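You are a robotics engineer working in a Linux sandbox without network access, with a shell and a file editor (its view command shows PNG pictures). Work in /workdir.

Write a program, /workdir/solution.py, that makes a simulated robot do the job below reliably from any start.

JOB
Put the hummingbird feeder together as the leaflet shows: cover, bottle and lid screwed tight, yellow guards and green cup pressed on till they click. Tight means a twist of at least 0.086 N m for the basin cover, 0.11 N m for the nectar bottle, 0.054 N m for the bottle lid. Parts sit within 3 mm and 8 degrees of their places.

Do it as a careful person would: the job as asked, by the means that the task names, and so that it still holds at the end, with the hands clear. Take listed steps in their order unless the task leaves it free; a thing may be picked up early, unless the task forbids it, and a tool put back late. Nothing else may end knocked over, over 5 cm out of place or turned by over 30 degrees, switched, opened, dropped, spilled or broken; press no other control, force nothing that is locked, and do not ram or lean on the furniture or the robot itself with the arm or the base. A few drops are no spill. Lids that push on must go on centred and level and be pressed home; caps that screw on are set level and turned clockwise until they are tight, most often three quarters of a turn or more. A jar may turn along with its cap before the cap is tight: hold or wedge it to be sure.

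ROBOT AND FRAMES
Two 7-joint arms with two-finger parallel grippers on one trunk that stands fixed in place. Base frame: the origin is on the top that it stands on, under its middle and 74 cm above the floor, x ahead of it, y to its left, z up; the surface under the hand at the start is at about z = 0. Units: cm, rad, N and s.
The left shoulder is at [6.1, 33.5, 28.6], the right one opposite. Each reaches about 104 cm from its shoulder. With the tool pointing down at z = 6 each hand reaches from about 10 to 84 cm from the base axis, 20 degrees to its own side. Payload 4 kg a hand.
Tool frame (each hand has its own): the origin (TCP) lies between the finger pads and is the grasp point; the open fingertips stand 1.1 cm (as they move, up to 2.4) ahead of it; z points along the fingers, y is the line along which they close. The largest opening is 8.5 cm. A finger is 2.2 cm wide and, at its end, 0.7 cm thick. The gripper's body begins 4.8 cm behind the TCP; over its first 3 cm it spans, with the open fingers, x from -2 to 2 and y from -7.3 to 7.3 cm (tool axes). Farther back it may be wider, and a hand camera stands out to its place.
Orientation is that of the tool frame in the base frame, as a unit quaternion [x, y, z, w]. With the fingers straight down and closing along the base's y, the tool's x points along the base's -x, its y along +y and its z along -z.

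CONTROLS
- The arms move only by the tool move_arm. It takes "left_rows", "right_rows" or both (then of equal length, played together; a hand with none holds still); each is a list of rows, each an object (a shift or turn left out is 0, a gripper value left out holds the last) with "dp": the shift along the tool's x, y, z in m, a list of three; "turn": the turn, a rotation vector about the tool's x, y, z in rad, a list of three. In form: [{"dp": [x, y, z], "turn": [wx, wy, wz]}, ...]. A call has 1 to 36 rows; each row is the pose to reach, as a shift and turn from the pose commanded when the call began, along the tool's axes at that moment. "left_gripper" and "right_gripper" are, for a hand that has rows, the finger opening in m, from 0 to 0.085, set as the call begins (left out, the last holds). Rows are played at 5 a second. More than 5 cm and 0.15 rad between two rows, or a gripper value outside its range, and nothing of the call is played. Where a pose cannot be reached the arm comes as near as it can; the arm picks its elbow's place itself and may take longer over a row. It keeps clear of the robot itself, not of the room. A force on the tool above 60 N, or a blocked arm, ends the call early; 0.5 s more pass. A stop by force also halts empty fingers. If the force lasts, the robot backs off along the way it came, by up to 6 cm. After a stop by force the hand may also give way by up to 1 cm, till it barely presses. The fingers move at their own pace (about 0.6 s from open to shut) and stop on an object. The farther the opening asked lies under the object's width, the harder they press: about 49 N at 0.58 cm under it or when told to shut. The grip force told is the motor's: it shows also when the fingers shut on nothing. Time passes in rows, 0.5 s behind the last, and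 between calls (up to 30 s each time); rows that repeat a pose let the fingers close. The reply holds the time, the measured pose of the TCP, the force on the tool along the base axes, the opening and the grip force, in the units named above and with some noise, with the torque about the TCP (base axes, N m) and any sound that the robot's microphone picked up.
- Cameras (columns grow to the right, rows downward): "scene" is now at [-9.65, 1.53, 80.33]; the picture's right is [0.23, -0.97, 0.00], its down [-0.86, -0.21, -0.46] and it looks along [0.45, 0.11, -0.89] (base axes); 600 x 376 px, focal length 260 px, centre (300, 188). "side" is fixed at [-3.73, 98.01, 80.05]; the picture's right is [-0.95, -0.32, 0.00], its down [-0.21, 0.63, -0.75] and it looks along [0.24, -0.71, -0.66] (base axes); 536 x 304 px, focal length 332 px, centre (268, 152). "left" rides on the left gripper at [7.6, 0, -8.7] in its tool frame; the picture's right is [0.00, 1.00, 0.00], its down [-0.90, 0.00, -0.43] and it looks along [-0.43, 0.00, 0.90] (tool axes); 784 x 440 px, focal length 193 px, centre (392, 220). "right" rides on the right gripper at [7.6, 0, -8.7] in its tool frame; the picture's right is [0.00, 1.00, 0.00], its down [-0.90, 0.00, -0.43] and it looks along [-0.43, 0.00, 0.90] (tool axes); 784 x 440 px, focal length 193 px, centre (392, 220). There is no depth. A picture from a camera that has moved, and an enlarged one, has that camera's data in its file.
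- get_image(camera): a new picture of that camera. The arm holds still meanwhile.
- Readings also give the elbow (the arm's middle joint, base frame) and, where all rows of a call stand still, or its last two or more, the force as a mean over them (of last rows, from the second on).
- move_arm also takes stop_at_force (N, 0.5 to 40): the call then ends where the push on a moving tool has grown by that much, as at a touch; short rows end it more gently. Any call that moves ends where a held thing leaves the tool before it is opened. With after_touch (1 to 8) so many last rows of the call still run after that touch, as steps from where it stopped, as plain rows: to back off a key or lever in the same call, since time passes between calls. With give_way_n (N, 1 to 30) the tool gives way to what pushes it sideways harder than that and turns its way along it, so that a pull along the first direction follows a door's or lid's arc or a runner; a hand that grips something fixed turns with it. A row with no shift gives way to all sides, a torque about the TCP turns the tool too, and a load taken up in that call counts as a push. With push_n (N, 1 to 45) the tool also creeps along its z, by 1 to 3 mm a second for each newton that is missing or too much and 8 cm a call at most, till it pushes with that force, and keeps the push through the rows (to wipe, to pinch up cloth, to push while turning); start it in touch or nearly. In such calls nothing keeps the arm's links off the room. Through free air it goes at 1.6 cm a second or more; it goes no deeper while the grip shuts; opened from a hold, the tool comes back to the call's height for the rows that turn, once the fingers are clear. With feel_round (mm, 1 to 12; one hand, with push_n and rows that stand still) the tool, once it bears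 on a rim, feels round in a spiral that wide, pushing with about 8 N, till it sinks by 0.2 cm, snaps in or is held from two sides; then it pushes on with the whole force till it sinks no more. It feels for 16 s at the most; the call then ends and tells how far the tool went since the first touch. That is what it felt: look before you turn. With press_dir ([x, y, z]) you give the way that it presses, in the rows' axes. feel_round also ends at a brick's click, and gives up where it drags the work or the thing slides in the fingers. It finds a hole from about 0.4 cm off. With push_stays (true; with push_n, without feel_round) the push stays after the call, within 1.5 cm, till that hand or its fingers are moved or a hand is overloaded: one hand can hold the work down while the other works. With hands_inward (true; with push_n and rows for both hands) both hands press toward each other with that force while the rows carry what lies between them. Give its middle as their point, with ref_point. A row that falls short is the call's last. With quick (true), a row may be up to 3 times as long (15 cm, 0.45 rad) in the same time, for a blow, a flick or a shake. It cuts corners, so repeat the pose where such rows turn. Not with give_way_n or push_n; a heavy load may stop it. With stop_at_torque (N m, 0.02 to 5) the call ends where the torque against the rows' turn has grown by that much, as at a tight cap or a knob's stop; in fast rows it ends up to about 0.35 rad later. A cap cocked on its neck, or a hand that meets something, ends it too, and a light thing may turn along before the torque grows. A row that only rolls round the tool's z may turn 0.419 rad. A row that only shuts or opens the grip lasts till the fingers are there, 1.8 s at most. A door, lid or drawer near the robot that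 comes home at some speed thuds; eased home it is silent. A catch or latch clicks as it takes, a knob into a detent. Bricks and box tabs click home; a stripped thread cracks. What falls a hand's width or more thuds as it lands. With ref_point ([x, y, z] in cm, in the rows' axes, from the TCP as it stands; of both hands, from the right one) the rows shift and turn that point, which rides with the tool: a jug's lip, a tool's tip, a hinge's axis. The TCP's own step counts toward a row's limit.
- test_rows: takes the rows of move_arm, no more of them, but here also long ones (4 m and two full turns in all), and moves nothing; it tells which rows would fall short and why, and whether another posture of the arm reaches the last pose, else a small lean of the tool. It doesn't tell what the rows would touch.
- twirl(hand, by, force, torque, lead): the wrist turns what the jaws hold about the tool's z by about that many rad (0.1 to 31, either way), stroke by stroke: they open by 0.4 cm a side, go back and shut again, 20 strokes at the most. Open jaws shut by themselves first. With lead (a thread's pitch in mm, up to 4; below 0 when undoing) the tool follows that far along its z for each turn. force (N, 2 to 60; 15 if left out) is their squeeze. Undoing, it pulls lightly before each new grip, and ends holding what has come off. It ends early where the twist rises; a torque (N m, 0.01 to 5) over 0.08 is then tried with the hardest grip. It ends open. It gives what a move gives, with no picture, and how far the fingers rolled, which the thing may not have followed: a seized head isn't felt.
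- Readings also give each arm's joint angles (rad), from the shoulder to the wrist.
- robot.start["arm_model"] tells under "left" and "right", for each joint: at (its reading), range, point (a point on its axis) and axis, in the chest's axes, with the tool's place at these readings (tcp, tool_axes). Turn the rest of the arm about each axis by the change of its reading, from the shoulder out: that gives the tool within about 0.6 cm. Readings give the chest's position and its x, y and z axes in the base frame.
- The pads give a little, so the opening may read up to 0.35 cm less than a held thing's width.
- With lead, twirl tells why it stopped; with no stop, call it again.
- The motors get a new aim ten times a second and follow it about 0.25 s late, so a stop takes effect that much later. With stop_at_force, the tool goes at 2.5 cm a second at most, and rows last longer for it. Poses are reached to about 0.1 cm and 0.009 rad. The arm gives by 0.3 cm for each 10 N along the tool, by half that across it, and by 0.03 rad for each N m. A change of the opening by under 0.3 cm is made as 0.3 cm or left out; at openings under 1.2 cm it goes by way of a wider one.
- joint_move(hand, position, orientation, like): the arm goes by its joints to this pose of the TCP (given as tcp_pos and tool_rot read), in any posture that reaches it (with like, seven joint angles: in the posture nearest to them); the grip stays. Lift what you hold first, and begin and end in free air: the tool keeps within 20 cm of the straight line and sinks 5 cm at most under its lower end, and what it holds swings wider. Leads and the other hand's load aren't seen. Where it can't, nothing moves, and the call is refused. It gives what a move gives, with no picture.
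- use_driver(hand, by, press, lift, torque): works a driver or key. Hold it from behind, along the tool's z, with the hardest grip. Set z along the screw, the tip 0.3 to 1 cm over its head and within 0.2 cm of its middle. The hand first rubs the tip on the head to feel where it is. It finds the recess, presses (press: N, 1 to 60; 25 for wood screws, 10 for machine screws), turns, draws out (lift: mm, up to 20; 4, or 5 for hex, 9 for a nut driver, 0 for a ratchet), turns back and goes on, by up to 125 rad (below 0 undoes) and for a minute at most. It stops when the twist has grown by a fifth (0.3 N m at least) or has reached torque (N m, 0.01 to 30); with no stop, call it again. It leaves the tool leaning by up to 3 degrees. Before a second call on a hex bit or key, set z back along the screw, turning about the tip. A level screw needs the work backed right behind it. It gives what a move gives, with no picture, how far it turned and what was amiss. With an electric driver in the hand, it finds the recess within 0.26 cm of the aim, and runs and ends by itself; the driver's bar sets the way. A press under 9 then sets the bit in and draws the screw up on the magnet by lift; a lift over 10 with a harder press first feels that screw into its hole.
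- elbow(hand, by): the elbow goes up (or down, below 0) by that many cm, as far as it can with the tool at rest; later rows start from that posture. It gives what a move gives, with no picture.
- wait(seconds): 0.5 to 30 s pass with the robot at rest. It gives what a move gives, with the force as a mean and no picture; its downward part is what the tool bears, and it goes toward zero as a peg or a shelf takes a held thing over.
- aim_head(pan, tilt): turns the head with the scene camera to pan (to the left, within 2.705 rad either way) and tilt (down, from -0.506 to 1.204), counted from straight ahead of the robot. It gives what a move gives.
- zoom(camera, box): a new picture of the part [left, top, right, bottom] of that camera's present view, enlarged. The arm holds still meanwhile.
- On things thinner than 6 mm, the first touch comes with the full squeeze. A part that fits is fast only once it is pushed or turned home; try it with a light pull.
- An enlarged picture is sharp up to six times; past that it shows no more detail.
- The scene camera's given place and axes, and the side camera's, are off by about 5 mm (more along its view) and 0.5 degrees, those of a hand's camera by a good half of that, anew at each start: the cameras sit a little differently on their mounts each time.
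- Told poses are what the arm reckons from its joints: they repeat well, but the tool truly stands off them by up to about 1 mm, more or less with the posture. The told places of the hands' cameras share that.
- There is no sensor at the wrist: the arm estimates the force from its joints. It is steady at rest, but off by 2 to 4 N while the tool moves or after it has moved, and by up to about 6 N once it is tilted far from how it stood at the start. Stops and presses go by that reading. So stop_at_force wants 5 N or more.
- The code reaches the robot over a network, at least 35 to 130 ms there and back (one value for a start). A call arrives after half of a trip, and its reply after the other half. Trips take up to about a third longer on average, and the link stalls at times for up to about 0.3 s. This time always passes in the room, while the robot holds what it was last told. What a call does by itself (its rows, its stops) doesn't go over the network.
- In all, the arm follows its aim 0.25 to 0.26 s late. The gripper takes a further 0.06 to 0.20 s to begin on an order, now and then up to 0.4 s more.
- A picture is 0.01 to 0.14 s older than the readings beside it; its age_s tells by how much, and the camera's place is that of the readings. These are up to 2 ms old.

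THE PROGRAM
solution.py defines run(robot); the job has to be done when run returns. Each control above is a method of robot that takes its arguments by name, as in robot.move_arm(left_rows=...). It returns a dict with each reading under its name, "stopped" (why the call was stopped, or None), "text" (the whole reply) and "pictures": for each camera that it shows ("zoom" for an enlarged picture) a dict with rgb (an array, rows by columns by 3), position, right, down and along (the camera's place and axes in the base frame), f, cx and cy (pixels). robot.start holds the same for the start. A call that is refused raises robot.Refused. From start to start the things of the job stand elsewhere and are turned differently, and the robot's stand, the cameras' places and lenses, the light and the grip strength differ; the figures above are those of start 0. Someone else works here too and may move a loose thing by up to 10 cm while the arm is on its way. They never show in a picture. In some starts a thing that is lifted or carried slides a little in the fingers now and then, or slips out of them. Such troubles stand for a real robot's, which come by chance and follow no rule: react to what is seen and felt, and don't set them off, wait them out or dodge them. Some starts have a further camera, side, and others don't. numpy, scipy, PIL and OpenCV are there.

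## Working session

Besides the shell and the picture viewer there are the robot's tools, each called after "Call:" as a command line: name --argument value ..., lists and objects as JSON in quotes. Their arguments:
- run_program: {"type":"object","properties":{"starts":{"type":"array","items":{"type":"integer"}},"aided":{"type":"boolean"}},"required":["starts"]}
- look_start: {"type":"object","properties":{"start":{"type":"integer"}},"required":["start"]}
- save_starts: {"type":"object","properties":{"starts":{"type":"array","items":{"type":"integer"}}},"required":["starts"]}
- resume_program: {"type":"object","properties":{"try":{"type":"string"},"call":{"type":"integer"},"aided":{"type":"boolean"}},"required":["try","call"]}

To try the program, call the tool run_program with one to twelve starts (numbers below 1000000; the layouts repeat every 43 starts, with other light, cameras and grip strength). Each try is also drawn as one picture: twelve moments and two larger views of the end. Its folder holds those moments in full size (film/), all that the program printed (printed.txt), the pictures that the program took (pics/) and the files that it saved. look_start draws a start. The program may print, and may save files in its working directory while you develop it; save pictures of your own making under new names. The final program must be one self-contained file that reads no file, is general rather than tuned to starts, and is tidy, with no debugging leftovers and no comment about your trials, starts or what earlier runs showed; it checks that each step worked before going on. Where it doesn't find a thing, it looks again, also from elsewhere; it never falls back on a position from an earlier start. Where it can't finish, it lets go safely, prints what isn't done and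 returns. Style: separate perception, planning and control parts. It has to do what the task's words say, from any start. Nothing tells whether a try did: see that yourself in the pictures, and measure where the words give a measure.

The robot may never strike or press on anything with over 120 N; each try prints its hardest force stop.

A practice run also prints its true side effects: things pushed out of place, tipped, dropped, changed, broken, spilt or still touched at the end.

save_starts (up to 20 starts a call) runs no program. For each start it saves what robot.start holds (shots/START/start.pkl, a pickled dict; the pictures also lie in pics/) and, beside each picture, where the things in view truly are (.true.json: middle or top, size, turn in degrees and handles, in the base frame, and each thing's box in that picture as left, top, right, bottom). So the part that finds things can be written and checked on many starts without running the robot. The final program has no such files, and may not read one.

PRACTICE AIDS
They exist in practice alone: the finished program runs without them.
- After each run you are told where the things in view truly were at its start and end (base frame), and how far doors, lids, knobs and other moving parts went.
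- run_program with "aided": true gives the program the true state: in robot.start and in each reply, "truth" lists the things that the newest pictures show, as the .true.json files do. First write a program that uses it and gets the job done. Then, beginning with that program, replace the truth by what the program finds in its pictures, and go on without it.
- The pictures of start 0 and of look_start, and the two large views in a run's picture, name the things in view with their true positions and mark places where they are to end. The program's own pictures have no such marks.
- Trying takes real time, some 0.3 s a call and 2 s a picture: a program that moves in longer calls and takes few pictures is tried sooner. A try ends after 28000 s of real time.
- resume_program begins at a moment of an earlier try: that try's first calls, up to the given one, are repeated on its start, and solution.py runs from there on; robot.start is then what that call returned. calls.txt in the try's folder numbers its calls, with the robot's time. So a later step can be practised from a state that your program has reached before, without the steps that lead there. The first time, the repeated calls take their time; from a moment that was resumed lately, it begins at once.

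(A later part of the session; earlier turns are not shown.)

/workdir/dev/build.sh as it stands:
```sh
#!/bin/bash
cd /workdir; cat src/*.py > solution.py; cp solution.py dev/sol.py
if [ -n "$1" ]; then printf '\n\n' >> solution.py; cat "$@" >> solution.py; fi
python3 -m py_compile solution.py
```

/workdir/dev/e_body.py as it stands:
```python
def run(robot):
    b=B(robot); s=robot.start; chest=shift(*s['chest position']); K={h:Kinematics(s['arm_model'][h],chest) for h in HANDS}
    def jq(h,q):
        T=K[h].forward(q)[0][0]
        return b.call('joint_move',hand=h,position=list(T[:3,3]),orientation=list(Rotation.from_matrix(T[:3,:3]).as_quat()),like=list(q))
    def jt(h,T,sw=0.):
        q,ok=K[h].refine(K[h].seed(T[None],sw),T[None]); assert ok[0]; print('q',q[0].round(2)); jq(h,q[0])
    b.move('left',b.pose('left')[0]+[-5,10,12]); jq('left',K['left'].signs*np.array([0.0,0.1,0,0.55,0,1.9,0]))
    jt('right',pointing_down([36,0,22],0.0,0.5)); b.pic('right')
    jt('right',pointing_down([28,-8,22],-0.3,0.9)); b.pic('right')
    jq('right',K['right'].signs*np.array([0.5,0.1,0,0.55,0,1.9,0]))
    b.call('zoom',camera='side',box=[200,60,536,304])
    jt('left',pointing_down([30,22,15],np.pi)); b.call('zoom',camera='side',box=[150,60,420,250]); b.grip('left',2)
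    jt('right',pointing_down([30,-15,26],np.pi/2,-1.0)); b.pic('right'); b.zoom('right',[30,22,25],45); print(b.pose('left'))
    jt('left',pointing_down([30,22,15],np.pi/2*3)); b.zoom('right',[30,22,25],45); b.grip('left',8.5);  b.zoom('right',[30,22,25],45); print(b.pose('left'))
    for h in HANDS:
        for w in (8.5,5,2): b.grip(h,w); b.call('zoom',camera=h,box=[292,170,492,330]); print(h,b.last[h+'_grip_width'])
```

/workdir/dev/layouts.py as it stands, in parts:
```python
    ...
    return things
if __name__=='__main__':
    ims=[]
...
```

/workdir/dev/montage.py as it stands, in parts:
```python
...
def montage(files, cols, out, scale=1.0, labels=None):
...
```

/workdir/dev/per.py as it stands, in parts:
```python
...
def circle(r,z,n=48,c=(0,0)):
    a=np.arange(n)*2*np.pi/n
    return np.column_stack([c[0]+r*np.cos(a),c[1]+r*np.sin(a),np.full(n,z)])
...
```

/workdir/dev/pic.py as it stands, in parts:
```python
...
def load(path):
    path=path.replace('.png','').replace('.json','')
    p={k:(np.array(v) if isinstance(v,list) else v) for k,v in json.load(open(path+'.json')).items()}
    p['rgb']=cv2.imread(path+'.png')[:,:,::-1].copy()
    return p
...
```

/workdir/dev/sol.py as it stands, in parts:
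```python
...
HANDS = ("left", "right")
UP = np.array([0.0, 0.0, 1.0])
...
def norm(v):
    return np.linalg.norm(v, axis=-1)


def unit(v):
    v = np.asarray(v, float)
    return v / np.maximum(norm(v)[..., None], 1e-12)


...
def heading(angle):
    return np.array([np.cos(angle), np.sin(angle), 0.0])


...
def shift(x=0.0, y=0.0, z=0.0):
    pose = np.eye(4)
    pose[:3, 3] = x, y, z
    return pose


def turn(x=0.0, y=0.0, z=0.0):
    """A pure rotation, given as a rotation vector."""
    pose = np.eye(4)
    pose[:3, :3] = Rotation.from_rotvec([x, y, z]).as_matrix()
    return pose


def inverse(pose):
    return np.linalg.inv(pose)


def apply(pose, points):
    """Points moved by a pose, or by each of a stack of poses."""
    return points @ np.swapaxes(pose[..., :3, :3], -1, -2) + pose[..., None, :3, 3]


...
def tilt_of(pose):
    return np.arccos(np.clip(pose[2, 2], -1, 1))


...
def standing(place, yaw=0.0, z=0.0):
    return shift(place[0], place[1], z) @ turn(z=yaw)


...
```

View /workdir/view/m.png

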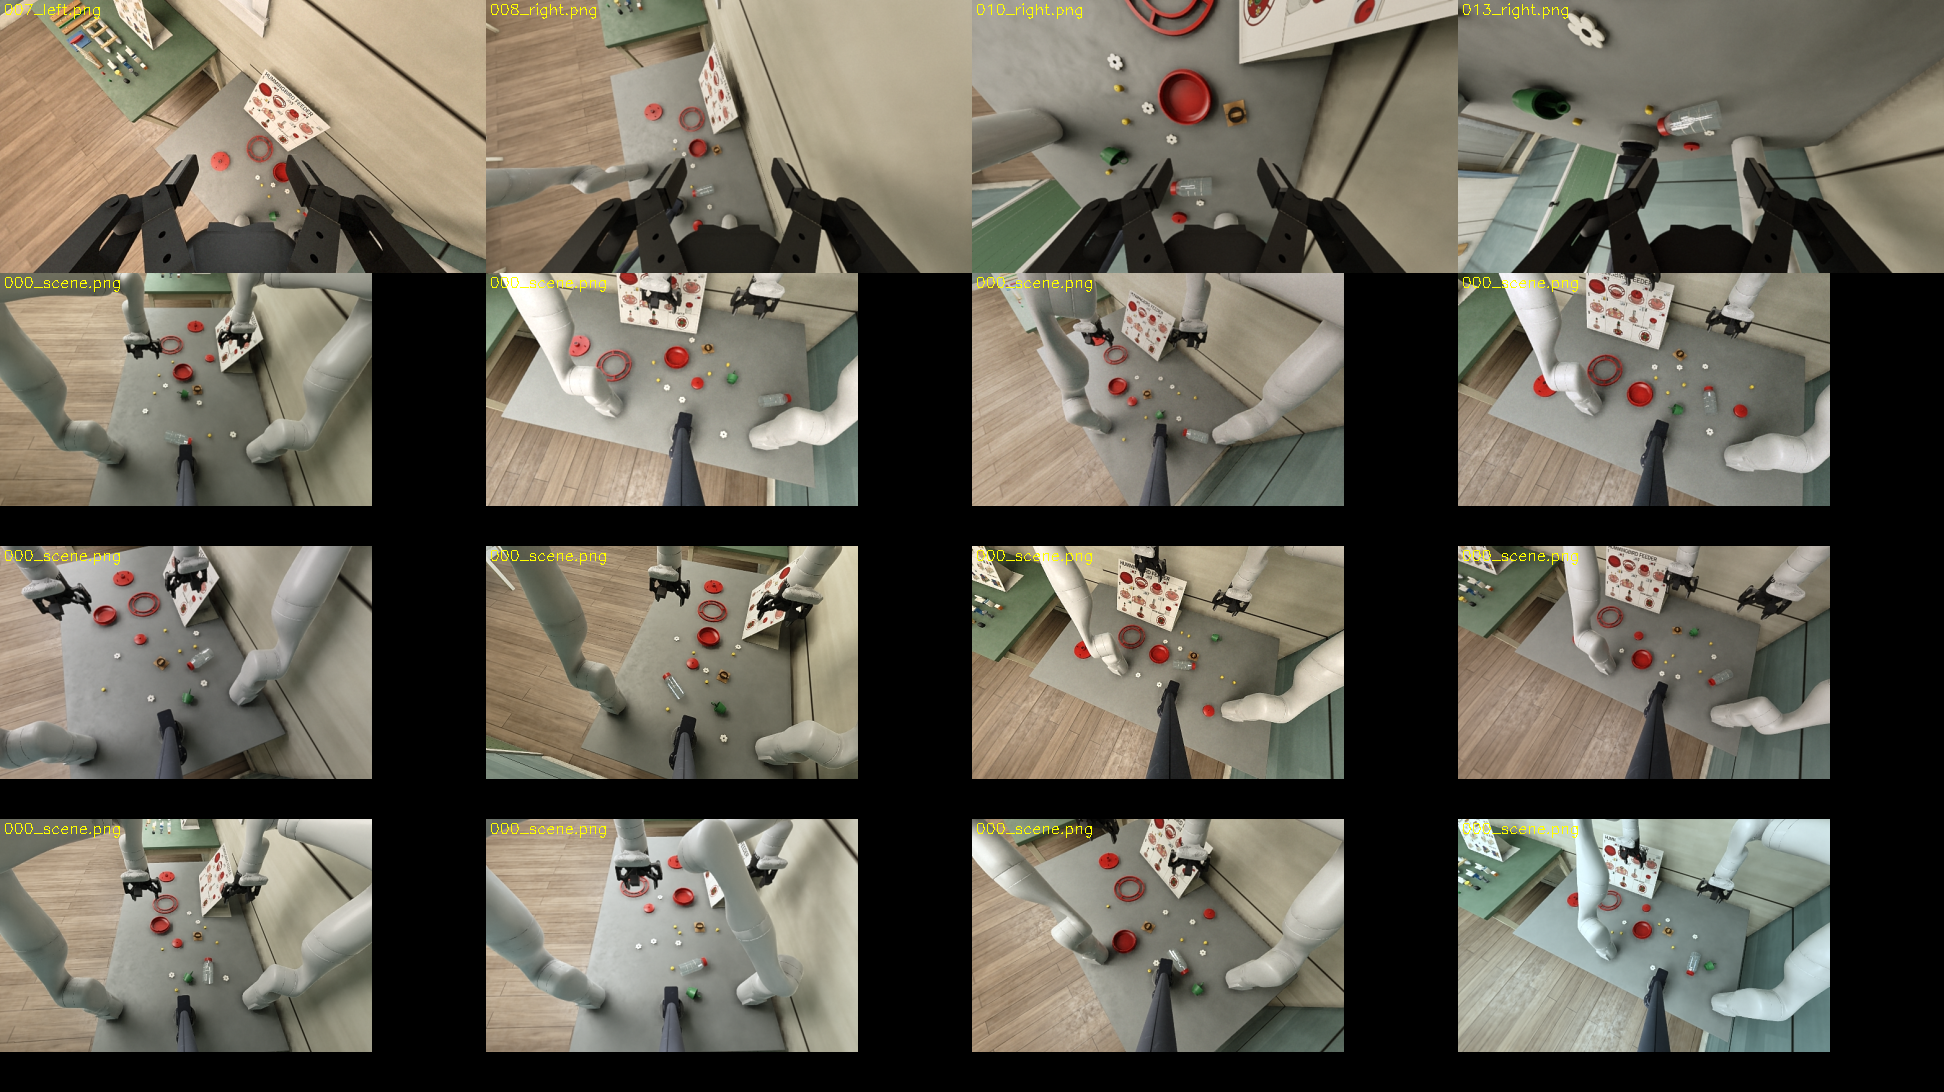

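```bash
cd /workdir && cat > src/20_parts.py <<'E'
# ======================================================================================
# What the parts and the gripper look like
# ======================================================================================

def lathe(*profile, at=(0.0, 0.0, 0.0), sides=64):
    """Corner points of a convex solid of revolution with the given (radius, height) profile."""
    around = np.array([heading(a) for a in np.arange(sides) * 2 * np.pi / sides])
    return np.vstack([radius * around + height * UP for radius, height in profile]) + at


def box(xs, ys, zs):
    return np.array([(x, y, z) for x in xs for y in ys for z in zs], float)


def hoop(inner, outer, bottom, top, sides=40):
    """A ring as convex segments."""
    step = 2 * np.pi / sides
    return [np.array([r * heading(a) + z * UP for r in (inner, outer) for z in (bottom, top)
                      for a in (i * step, (i + 1) * step)]) for i in range(sides)]


def repeated(piece, times):
    return [apply(turn(z=2 * np.pi * i / times), piece) for i in range(times)]


@dataclass(eq=False)
class Kind:
    """A kind of part.

    layers: (tone, convex pieces) whose outlines show in that tone of a picture.
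    solids: (inner radius, outer radius, bottom, top) of rings that enclose it.
    blob: its most telling spot: (height on the axis, radii that have the first layer's tone,
        radii that lack it).
    grip: (radius, height, width, lowest fingertip height) of the place where it is held.
    period: the turn after which it looks the same, 0 if it is round.
    rests: the (tilt, height of the origin) in which it may be found.
    """
    name: str
    layers: list
    solids: list
    blob: tuple
    grip: tuple = ()
    period: float = 0.0
    rests: tuple = ((0.0, 0.0),)
    count: int = 1

    @property
    def radius(self):
        return max(solid[1] for solid in self.solids)

    @property
    def height(self):
        return max(solid[3] for solid in self.solids)


PORT_RADIUS = 4.4
COVER_RIM = lathe((6.15, 0), (6.15, 1.15), (6.05, 1.25))
NECK_TOP = ("dark", [lathe((0.9, 2.9))])
PORTS = ("shade", repeated(lathe((0.3, 1.3), (0.3, 2.7), (0.2, 2.85), at=(PORT_RADIUS, 0, 0), sides=16), 4))

BASIN = Kind(
    "feeder basin",
    [("red", [lathe((4.5, 0), (5.35, 1.4), (5.35, 3.4)), lathe((6.2, 1.4), (6.2, 1.6))])],
    [(0, 6.2, 0, 1.6), (5.0, 5.35, 0, 3.4)], (1.7, (0, 5), (7, 8)), grip=(5.18, 2.7, 0.35, 1.9))
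RING = Kind(
    "perch ring",
    [("red", hoop(7.95, 8.65, 0, 1) + hoop(5.5, 6, 0, 1) + repeated(box((5.9, 8), (-0.25, 0.25), (0.3, 1)), 4))],
    [(7.95, 8.65, 0, 1), (5.5, 6, 0, 1)], (0.5, (7.9, 8.7), (9.6, 10.6)), grip=(8.3, 0.6, 0.7, 0.15),
    period=np.pi / 2)
COVER = Kind(
    "basin cover",
    [("red", [COVER_RIM]), NECK_TOP, PORTS],
    [(0, 6.15, 0, 1.25), (0, 1.3, 0, 2.9)], (0.7, (1.5, 5.5), (6.8, 7.8)), grip=(0, 2.2, 2.6, 1.45),
    period=np.pi / 2)
FLOWER = Kind(
    "port flower",
    [("white", [lathe((1.1, 0.75))] + repeated(lathe((0.52, 0.75), at=(0.97, 0, 0), sides=20), 6))],
    [(0, 1.5, 0, 0.8)], (0.7, (0.5, 1.2), (1.9, 2.5)), grip=(0, 0.45, 2.72, 0.1), period=np.pi / 3, count=4)
GUARD = Kind(
    "bee guard",
    [("yellow", [lathe((0.75, 0), (0.75, 0.9), (0.66, 1.17), (0.42, 1.35), (0.15, 1.4), sides=32)])],
    [(0, 0.75, 0, 1.4)], (0.7, (0, 0.55), (1.3, 1.9)), grip=(0, 0.6, 1.5, 0.25), count=4)
SEAL = Kind(
    "seal ring",
    [("dark", hoop(1.35, 2, 0, 0.4, sides=32))],
    [(0, 2, 0, 0.4)], (0.2, (1.35, 2), (2.3, 2.7)), grip=(0, 0.2, 3.1, -0.4), rests=((0.0, 1.3), (0.0, 0.0)))
BLOCK = Kind(
    "drying block",
    [("wood", [box((-3, 3), (-2.5, 2.5), (0, 0.5)), box((-0.5, 0.5), (-2.5, 2.5), (0.5, 1.3))])],
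    [(0, 3.9, 0, 0.5), (0, 2.55, 0, 1.3)], (0.5, (0, 2.8), (4.3, 5.3)), period=np.pi)
BOTTLE = Kind(
    "nectar bottle",
    [("red", [lathe((2, 0), (2, 1.4))]), ("pale", [lathe((1.9, 1.4), (2.6, 3.6), (2.6, 12.5))])],
    [(0, 2, 0, 1.4), (0, 2.6, 1.4, 12.5)], (0.7, (0, 1.1), (3, 3.8)), grip=(0, 11.5, 5.15, 10.3),
    rests=((np.pi / 2, 2.6), (0.0, 0.0)))
LID = Kind(
    "bottle lid",
    [("red", [lathe((2.98, 0), (2.98, 1.25), (2.8, 1.4)), lathe((0.375, 1.4), (0.375, 2.4), sides=16)])],
    [(0, 3, 0, 1.4), (0, 0.4, 0, 2.4)], (0.7, (0, 2.5), (3.7, 4.5)), grip=(0, 0.8, 5.93, 0.25))
MOAT = Kind(
    "ant moat",
    [("green", [lathe((1.65, 0), (1.65, 0.9)), lathe((2.05, 0.9), (2.05, 1.3), (2.5, 3.9)),
                lathe((0.4, 3.9), (0.4, 6.5), sides=12)])],
    [(0, 2.5, 0, 3.9), (0, 1, 0, 6.6)], (2.4, (0, 1.7), (4.2, 5)), grip=(0, 3.4, 4.97, 2.2),
    rests=((np.radians(81), 1.88), (0.0, 0.0)))
KINDS = (COVER, RING, BASIN, LID, BOTTLE, MOAT, BLOCK, SEAL, FLOWER, GUARD)

# The leaflet's frame lies in the middle of its foot line, with x toward the wall behind it.
LEAFLET_HALF_WIDTH, LEAFLET_DEPTH = 21.0, 19.3
LEAFLET_TOP = np.array([13.4, 0.0, 26.5])
LEAFLET_FACE = np.array([(0, side * LEAFLET_HALF_WIDTH, 0) + rise * LEAFLET_TOP
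                         for side in (-1, 1) for rise in (0, 1)])


@dataclass(eq=False)
class Thing:
    kind: Kind
    pose: np.ndarray
    score: float = 1.0

    @property
    def place(self):
        return self.pose[:3, 3]

    @property
    def middle(self):
        return self.place + self.pose[:3, 2] * self.kind.height / 2

    @property
    def upright(self):
        return tilt_of(self.pose) < 0.3


PAD_HALF_WIDTH = 1.1
FULL_OPENING = 8.5


def tip_reach(opening):
    """How far the fingertips stand ahead of the TCP; the fingers swing on 5.715 cm links."""
    return 2.4 - 5.715 + np.sqrt(5.715 ** 2 - (opening / 2 - 0.55) ** 2)


def finger_pieces(opening):
    """The two pads with the fingers' backs, as convex pieces in the tool frame."""
    tip, across = tip_reach(opening), (-PAD_HALF_WIDTH, PAD_HALF_WIDTH)
    pad = box(across, (opening / 2, opening / 2 + 0.755), (tip - 3.75, tip))
    back = box(across, (opening / 2 + 0.7, opening / 2 + 1.35), (tip - 3.9, tip - 0.6))
    return repeated(pad, 2) + repeated(back, 2)


def gripper_pieces(opening):
    """All of the gripper that its own camera sees."""
    knuckle = tip_reach(opening) - 3.8
    links = np.vstack([box((-1.5, 1.5), (opening / 2, opening / 2 + 3.4), (knuckle, knuckle - 1.2)),
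                       box((-2, 2), (0.6, 7.2), (-9.3,))])
    return finger_pieces(opening) + repeated(links, 2) + [box((-2, 2), (-3.2, 3.2), (-9.3, -4.9))]


E
cat > src/30_vision.py <<'E'
# ======================================================================================
# Perception: finding parts and fitting their outlines in single pictures
# ======================================================================================

def excess(a, b):
    return (a - b) / (a + b + 16)


# For each tone: how it follows from red, green and blue, and the step that counts as an edge.
TONES = {
    "red": (lambda r, g, b: excess(r, g), 0.14),
    "yellow": (lambda r, g, b: excess(np.minimum(r, g), b), 0.14),
    "green": (lambda r, g, b: excess(g, np.maximum(r, b)), 0.07),
    "wood": (lambda r, g, b: excess(r, b), 0.08),
    "white": (lambda r, g, b: np.log(np.minimum(g, b) + 30), 0.12),
    "dark": (lambda r, g, b: -np.log(r + 30), 0.2),
    "pale": (lambda r, g, b: np.log(b + 30), 0.03),
    "shade": (lambda r, g, b: np.log(r + 30), 0.04),
}
EITHER_WAY = ("shade",)


class View:
    """A picture with its camera, and with the regions in which something is known to be in the way."""

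    def __init__(self, picture):
        self.rgb = cv2.GaussianBlur(np.float32(picture["rgb"]), (0, 0), 0.6)
        self.place = np.array(picture["position"], float)
        self.axes = np.column_stack([picture["right"], picture["down"], picture["along"]])
        self.focal = picture["f"]
        self.centre = np.array([picture["cx"], picture["cy"]]) - 0.5
        self.clear = np.ones(self.rgb.shape[:2], np.uint8)
        self.tones = {}

    def depth(self, points):
        return (points - self.place) @ self.axes[:, 2]

    def project(self, points):
        local = (points - self.place) @ self.axes
        return self.centre + self.focal * local[..., :2] / np.maximum(local[..., 2:], 1e-3)

    def pixel_size(self, point):
        return max(self.depth(point), 1.0) / self.focal

    def sample(self, tone, pixels):
        if tone not in self.tones:
            self.tones[tone] = TONES[tone][0](*cv2.split(self.rgb))
        return self.read(self.tones[tone], pixels, cv2.INTER_LINEAR, cv2.BORDER_REPLICATE)

    def shows(self, pixels):
        return self.read(self.clear, pixels, cv2.INTER_NEAREST, cv2.BORDER_CONSTANT) > 0

    @staticmethod
    def read(image, pixels, interpolation, border):
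        grid = np.float32(np.clip(pixels, -100, 1e4)).reshape(len(pixels), -1, 2)
        if not grid.size:
            return np.zeros(pixels.shape[:-1])
        return cv2.remap(image, grid, None, interpolation, borderMode=border).reshape(pixels.shape[:-1])

    def paint(self, mask, pieces, pose, value):
        """Fills the silhouettes of convex pieces into a mask and returns their corners in turn."""
        rims = []
        for piece in pieces:
            points = apply(pose, piece)
            points = points[self.depth(points) > 0.5]
            if len(points) > 2:
                pixels = np.float32(self.project(points))
                order = cv2.convexHull(pixels, returnPoints=False)[:, 0]
                cv2.fillConvexPoly(mask, np.int32(np.round(np.clip(pixels[order], -3e4, 3e4) * 8)), value, shift=3)
                rims.append(points[order])
        return rims

    def hide(self, pieces, pose):
        self.paint(self.clear, pieces, pose, 0)

    def outline(self, pieces, pose):
        """Points on the joint silhouette of the pieces, their outward normals in the picture,
        and the share of the silhouette that is in plain view."""
        mask = np.zeros_like(self.clear)
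        rims = self.paint(mask, pieces, pose, 1)
        if not rims:
            return np.zeros((0, 3)), np.zeros((0, 2)), 0.0
        starts, ends = np.vstack(rims), np.vstack([np.roll(rim, -1, 0) for rim in rims])
        sides = self.project(ends) - self.project(starts)
        run = np.append(0, np.cumsum(norm(sides)))
        count = int(np.clip(run[-1], 12, 110 + 8 * len(pieces)))
        side, part = np.divmod(np.interp((np.arange(count) + 0.5) / count * run[-1], run, np.arange(len(run))), 1)
        side = np.minimum(side.astype(int), len(sides) - 1)
        points = starts[side] + part[:, None] * (ends - starts)[side]
        normals = unit(sides[side, ::-1] * [1, -1])
        pixels = self.project(points)
        outer = self.read(mask, pixels + 1.6 * normals, cv2.INTER_NEAREST, cv2.BORDER_CONSTANT) == 0
        seen = outer & self.shows(pixels + 3 * normals) & self.shows(pixels - 3 * normals)
        return points[seen], normals[seen], seen.sum() / max(outer.sum(), 1)

    def steps(self, tone, pixels, normals, gap):
        """How sharply the tone falls along the normals, in units of the step that counts as an edge."""
        fall = self.sample(tone, pixels - gap * normals) - self.sample(tone, pixels + gap * normals)
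        return (np.abs(fall) if tone in EITHER_WAY else fall) / TONES[tone][1]

    def edges(self, tone, points, normals, reach):
        """The offset in pixels to the best edge within reach of each point, and its strength."""
        offsets = np.linspace(-reach, reach, 25)
        spacing = offsets[1] - offsets[0]
        pixels = self.project(points)[:, None] + offsets[:, None] * normals[:, None]
        steps = self.steps(tone, pixels, normals[:, None], max(1.4, spacing)) * self.shows(pixels)
        best = np.argmax(steps * (1 - 0.6 * (offsets / reach) ** 2), axis=1)
        strength = steps[np.arange(len(best)), best]
        near = np.abs(offsets - offsets[best, None]) <= max(2.5, 1.5 * spacing)
        weights = np.maximum(steps - 0.5 * strength[:, None], 1e-6) * near
        return weights @ offsets / weights.sum(axis=1), strength


@dataclass
class Fit:
    """A fitted pose; for each layer, the share of its outline in view and of that on an edge."""
    pose: np.ndarray
    seen: np.ndarray
    support: np.ndarray


def fit_outline(view, layers, pose, frame, spread, reach):
    """Moves a model until its outlines lie on the picture's edges.

    spread: how far it is expected to be off, along and about the frame's axes; 0 holds it fast.
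    reach: how far from the outline an edge is sought at first.
    """
    free = np.flatnonzero(spread)
    prior = np.diag(1 / np.asarray(spread, float)[free] ** 2)
    pixel = view.pixel_size(frame[:3, 3])
    fine = max(2.5, 0.1 / pixel)
    nudges = [frame @ shift(*d[:3]) @ turn(*d[3:]) @ inverse(frame) for d in 1e-3 * np.eye(6)[free]]
    change, result = np.zeros(6), pose
    for span in [*np.geomspace(max(reach / pixel, fine), fine, 4), fine]:
        slopes, misses, weights, seen, support = [], [], [], [], []
        for tone, pieces in layers:
            points, normals, share = view.outline(pieces, result)
            seen.append(share)
            if not len(points):
                support.append(0.0)
                continue
            offsets, strength = view.edges(tone, points, normals, span)
            support.append(np.mean((strength > 1) & (np.abs(offsets) < 0.55 * fine)))
            moves = [view.project(apply(nudge, points)) - view.project(points) for nudge in nudges]
            slopes.append(1e3 * np.einsum("kni,ni->nk", moves, normals))
            misses.append(offsets)
            weights.append(np.clip(strength - 0.5, 0, 1.5) * min(1.0, 12 * share / len(points)))
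        if not slopes:
            break
        slopes, misses, weights = np.vstack(slopes), np.hstack(misses), np.hstack(weights)
        step = np.zeros(len(free))
        for scale in span * np.array([1.0, 0.5, 0.3, 0.25]):
            trust = weights / (1 + ((misses - slopes @ step) / scale) ** 2) ** 2 / (0.3 * span) ** 2
            step = np.linalg.solve(slopes.T * trust @ slopes + prior, slopes.T * trust @ misses - prior @ change[free])
        change[free] += step
        result = frame @ shift(*change[:3]) @ turn(*change[3:]) @ inverse(frame) @ pose
    return Fit(result, np.array(seen), np.array(support))


def outline_match(view, layers, pose, gap):
    """A quick, tolerant measure of how well the outlines lie on edges."""
    total = 0.0
    for tone, pieces in layers:
        points, normals, _ = view.outline(pieces, pose)
        if len(points):
            steps = view.steps(tone, view.project(points), normals, max(1.5, gap / view.pixel_size(points[0])))
            total += np.tanh(steps / 3).sum() / max(len(points), 10)
    return total


def spot_blobs(view, kind, height, middle, radius, most):
    """Likely places of a kind's blob on the level at that height, best first."""
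    _, inner, outer = kind.blob
    tone = kind.layers[0][0]
    cell = float(np.clip(outer[0] / 10, 0.2, 0.4))
    cells = np.arange(-radius - outer[1], radius + outer[1], cell)
    level = np.stack([*np.meshgrid(cells + middle[0], cells + middle[1]), np.full((len(cells),) * 2, height)], -1)
    pixels = view.project(level)
    shown = np.float32(view.shows(pixels) & (view.depth(level) > 1))
    values = np.float32(view.sample(tone, pixels)) * shown
    span = np.arange(-np.ceil(outer[1] / cell), np.ceil(outer[1] / cell) + 1) * cell
    distance = np.hypot(*np.meshgrid(span, span))
    means, valid = [], norm(level[..., :2] - middle[:2]) <= radius
    for low, high in (inner, outer):
        kernel = np.float32((distance >= low) & (distance <= high))
        share = cv2.filter2D(shown, -1, kernel / kernel.sum())
        means.append(cv2.filter2D(values, -1, kernel / kernel.sum()) / np.maximum(share, 0.05))
        valid &= share > 0.3
    response = np.float32((means[0] - means[1]) * valid)
    peaks = (response > 0.7 * TONES[tone][1]) & (response >= cv2.dilate(response, np.ones((9, 9))))
    return level[peaks][np.argsort(-response[peaks])[:most]]


def resting_poses(kind, spot, tilt, height):
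    """The poses in which a resting part would have its blob at the spot."""
    period = 2 * np.pi if tilt > 0.3 else kind.period
    yaws = np.linspace(0, period, 36 if tilt > 0.3 else 15, endpoint=False) if period else [0.0]
    tilted = shift(x=-kind.blob[0] * np.sin(tilt)) @ turn(y=tilt)
    return [standing(spot, yaw, height) @ tilted for yaw in yaws]


def fit_resting(view, kind, pose, reach):
    """Fits a part that rests on a level surface; its score tells how well the picture bears it out."""
    turns = 0.3 if kind.period or tilt_of(pose) > 0.3 else 0.0
    frame = shift(*Thing(kind, pose).middle)
    fit = fit_outline(view, kind.layers, pose, frame, (5, 5, 0, 0, 0, turns), reach)
    telling = [i for i, (tone, _) in enumerate(kind.layers) if tone not in EITHER_WAY]
    score = np.mean((fit.support * np.minimum(1, fit.seen / 0.55))[telling])
    return Thing(kind, fit.pose, float(score))


def detect(view, kind, middle, radius, allowed):
    """All parts of a kind that rest within a circle, at places that are allowed, best first."""
    found = []
    for tilt, height in kind.rests:
        spots = spot_blobs(view, kind, height + kind.blob[0] * np.cos(tilt), middle, radius, 60)
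        for spot in spots[allowed(spots)][:3 * kind.count + 3]:
            pose = resting_poses(kind, spot, tilt, height)[0]
            if tilt < 0.3 and kind.period:
                spot = fit_outline(view, kind.layers[:1], pose, shift(*spot), (5, 5, 0, 0, 0, 0), 0.8).pose[:3, 3]
            poses = resting_poses(kind, spot, tilt, height)
            matches = [outline_match(view, kind.layers, pose, 0.5 if tilt > 0.3 else 0.15) for pose in poses]
            for best in np.argsort(matches)[-3 if tilt > 0.3 else -1:]:
                found.append(fit_resting(view, kind, poses[best], 0.8))
    distinct = []
    for thing in sorted(found, key=lambda thing: -thing.score):
        if all(norm((thing.middle - other.middle)[:2]) > kind.radius * 1.5 for other in distinct):
            distinct.append(thing)
    return distinct


E
dev/build.sh; cat > dev/t_detect.py <<'E'
import sys,time,json,glob,pickle; sys.path.insert(0,'dev')
from sol import *; from pic import load; from layouts import truth
def draw(view,things,scale=1):
    im=np.uint8(view.rgb[:,:,::-1]).copy(); im[view.clear==0]//=2
    im=cv2.resize(im,None,fx=scale,fy=scale,interpolation=cv2.INTER_CUBIC)
    for t in things:
        for tone,pieces in t.kind.layers:
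            P,N,s=view.outline(pieces,t.pose)
            for p in view.project(P): cv2.circle(im,tuple(np.int32(((p+.5)*scale-.5)*8)),6,(255,255,0),-1,shift=3)
        cv2.putText(im,'%s %.2f'%(t.kind.name.split()[-1],t.score),tuple(np.int32(view.project(t.middle)*scale)+[8,-8]),0,0.45,(255,0,255),1)
    return im
if __name__=='__main__':
    from montage import montage
    ims=[]
    for f in sys.argv[1:]:
        v=View(load(f)); out=[]; t0=time.time()
        for k in KINDS:
            out+=[t for t in detect(v,k,np.array([40,10,0]),75,lambda p:np.ones(len(p),bool)) if t.score>0.45]
        print(f,time.time()-t0); ims.append(draw(v,out,1.2))
    montage(ims,2,'view/m.png')
E
python3 dev/t_detect.py runs/017_start24/pics/010_right.png runs/012_start0/pics/201_zoom.png runs/006_start0/pics/0{62,67,72,77}_zoom.png; ls runs/006_start0/pics/*.png | xargs -n1 basename | tr '\n' ' '
```

```text
runs/017_start24/pics/010_right.png 2.187105178833008
runs/012_start0/pics/201_zoom.png 2.3854622840881348
runs/006_start0/pics/062_zoom.png 1.1810758113861084
runs/006_start0/pics/067_zoom.png 1.7017712593078613
runs/006_start0/pics/072_zoom.png 1.1107828617095947
runs/006_start0/pics/077_zoom.png 1.608597755432129
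000_left.png 000_right.png 000_scene.png 000_side.png 005_zoom.png 010_zoom.png 015_zoom.png 020_zoom.png 025_zoom.png 030_zoom.png 035_zoom.png 042_zoom.png 052_zoom.png 057_zoom.png 062_zoom.png 067_zoom.png 072_zoom.png 077_zoom.png 082_zoom.png 087_zoom.png 
```

View /workdir/view/m.png

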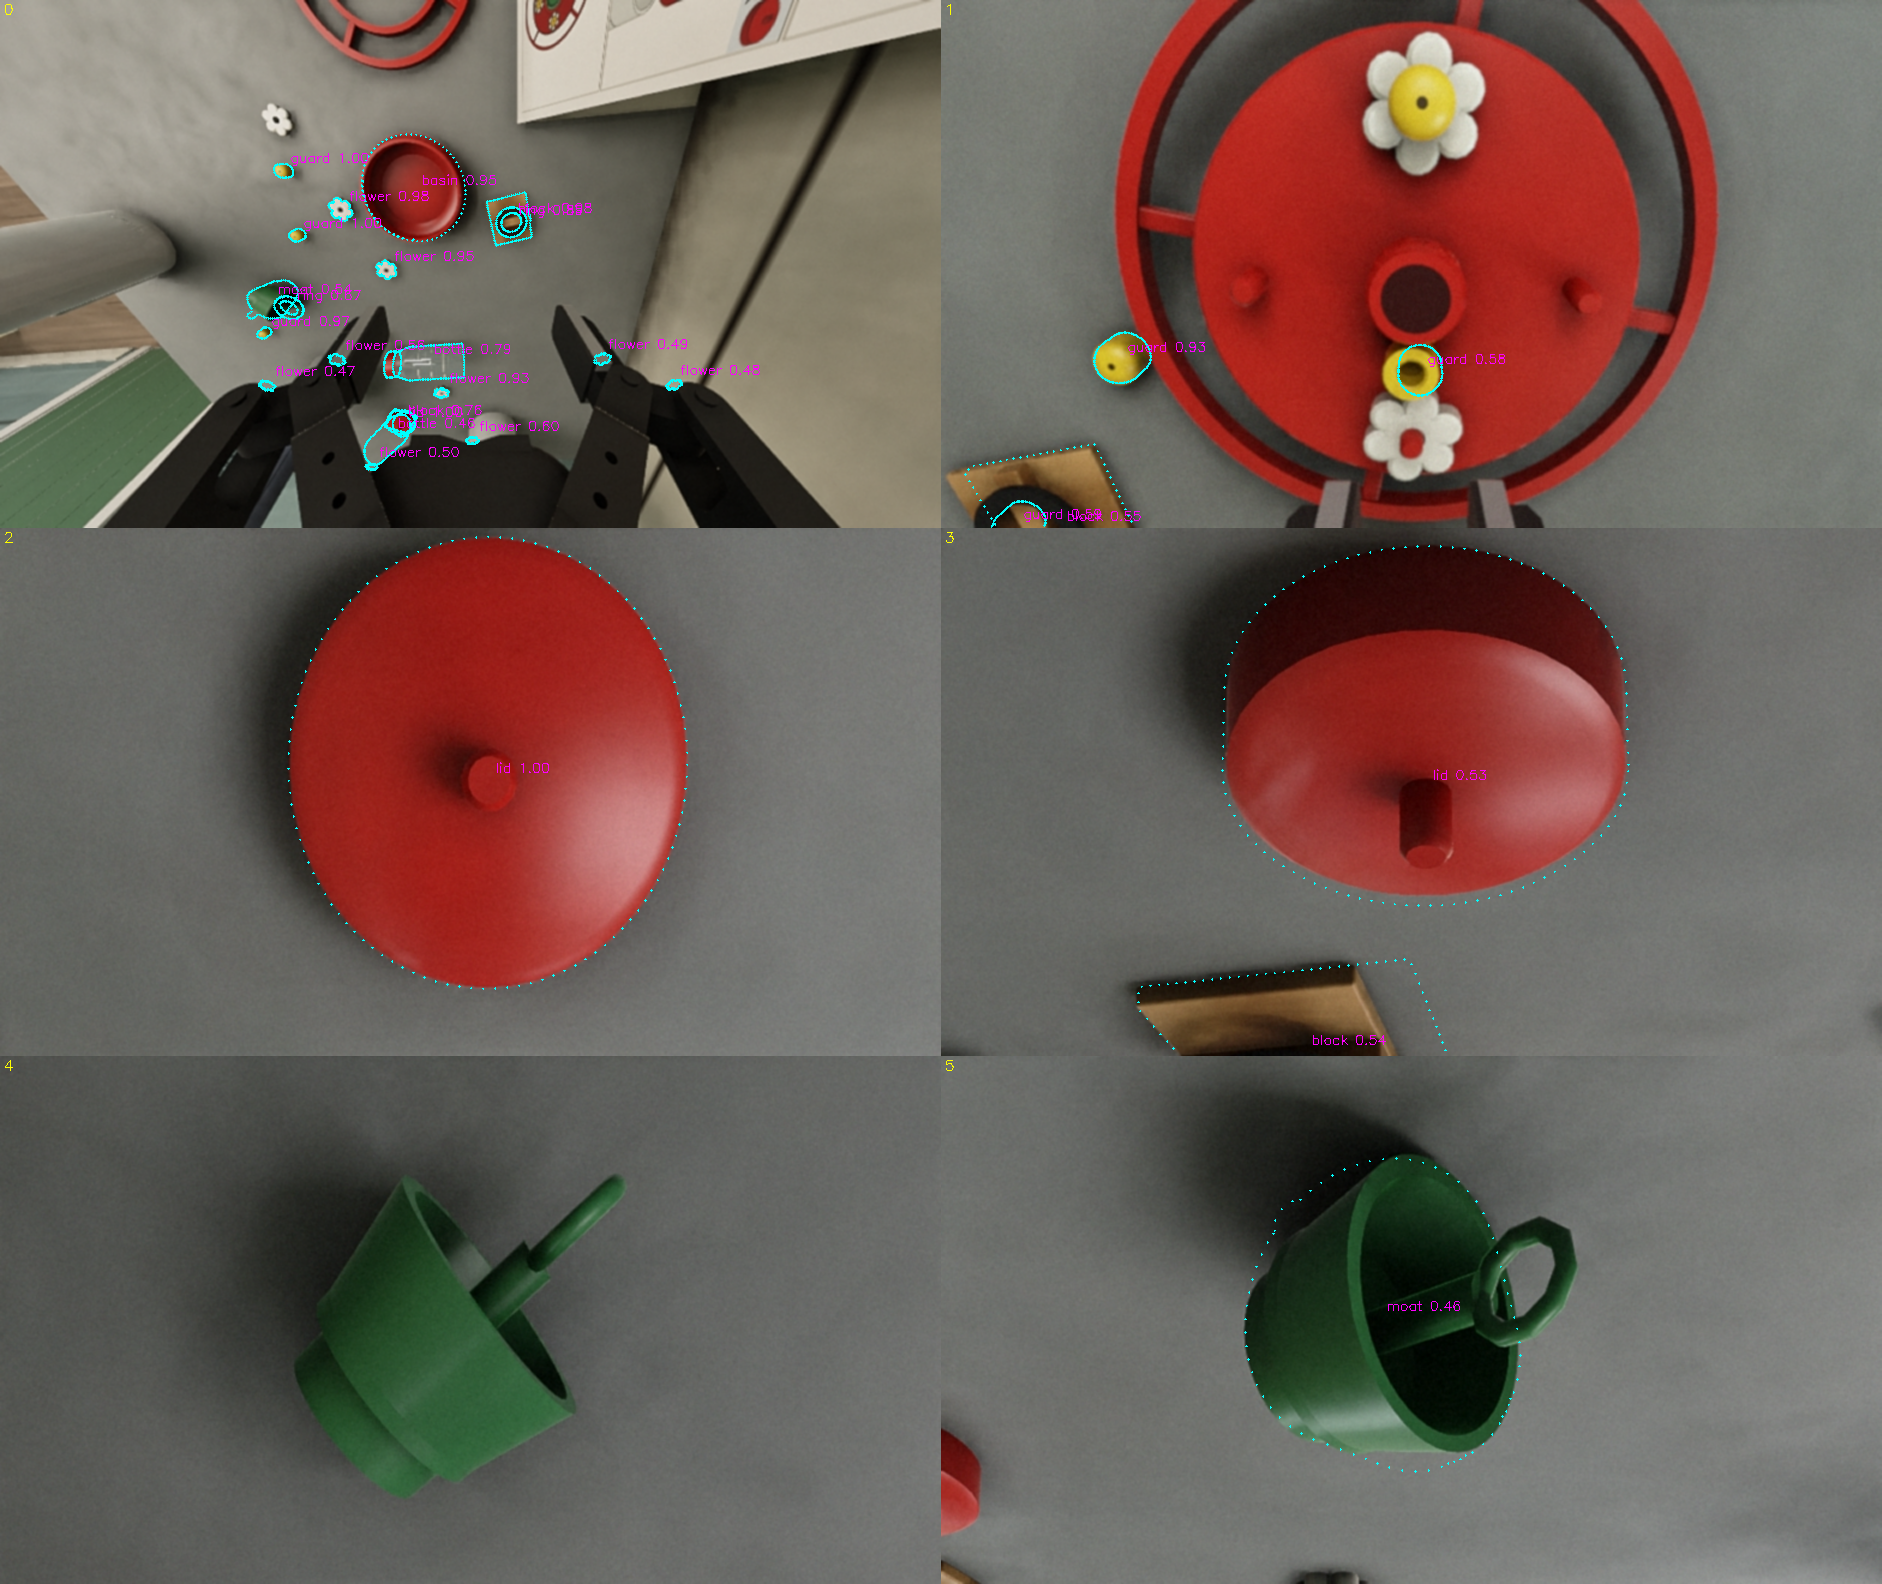

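```bash
cd /workdir && cat > dev/off.py <<'E'
import sys,time,json,glob,pickle; sys.path.insert(0,'dev')
from sol import *; from pic import load; from layouts import truth; from montage import montage
def pose_of(r,h):
    T=shift(*r[h+'_tcp_pos']); T[:3,:3]=Rotation.from_quat(r[h+'_tool_rot']).as_matrix(); return T
def campose(p):
    T=shift(*p['position']); T[:3,:3]=Rotation.from_matrix(np.column_stack([p['right'],p['down'],p['along']])).as_matrix(); return T
def start(s): return pickle.load(open(f'shots/{s}/start.pkl','rb'))
MOUNT=np.mean([inverse(pose_of(start(s),h))@campose(start(s)['pictures'][h]) for s in range(10) for h in HANDS],0)
def tool_of(p): return campose(p)@inverse(MOUNT)
def overlay(view,items,scale=1,gamma=0.7):
    im=np.uint8(255*(view.rgb[:,:,::-1]/255)**gamma).copy()
    im=cv2.resize(im,None,fx=scale,fy=scale,interpolation=cv2.INTER_CUBIC)
    for layers,pose in items:
        for tone,pieces in layers:
            P,N,s=view.outline(pieces,pose)
            for p in view.project(P): cv2.circle(im,tuple(np.int32(((p+.5)*scale-.5)*8)),6,(255,255,0),-1,shift=3)
    return im
E
cat > /tmp/m1.py <<'E'
import sys; sys.path.insert(0,'dev')
from off import *
print(MOUNT.round(4)); print(start(0)['pictures']['left']['position'],start(0)['left_tcp_pos'],start(0)['left_tool_rot'])
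ims=[]
for f,w in (('026',8.51),('029',4.99),('031',2.0),('033',8.51),('036',4.99),('038',2.0)):
    p=load(f'runs/042_start0/pics/{f}_zoom'); v=View(p); T=tool_of(p); L=[('shade',finger_pieces(w))]
    r=fit_outline(v,L,T,T,(.5,.5,.5,0,0,0),0.6); print((inverse(T)@r.pose)[:3,3].round(3),r.support)
    ims.append(overlay(v,[(L,r.pose)],0.8))
for s in (1,2,3,4,5,6):
    p=start(s)['pictures']['left']; ims.append(cv2.resize(p['rgb'][220:330,294:490,::-1],None,fx=3.2,fy=3.2,interpolation=cv2.INTER_CUBIC))
montage(ims,3,'view/m.png')
E
python3 /tmp/m1.py
```

```text
[[-3.0000e-04 -9.0260e-01 -4.3060e-01  7.6574e+00]
 [ 1.0000e+00 -3.0000e-04 -1.0000e-04  1.2100e-02]
 [-1.0000e-04 -4.3060e-01  9.0260e-01 -8.6508e+00]
 [ 0.0000e+00  0.0000e+00  0.0000e+00  1.0000e+00]]
[36.85 11.4  34.48] [44.57, 11.32, 25.82] [0.001, 1.0, 0.0, -0.001]
[-0.152  0.048  0.215] [0.38888889]
[-0.206  0.033  0.292] [0.51190476]
[-0.253  0.089  0.33 ] [0.5952381]
[-0.081  0.142 -0.089] [0.54411765]
[-0.169  0.245  0.183] [0.45882353]
[-0.171  0.249  0.139] [0.5952381]
```

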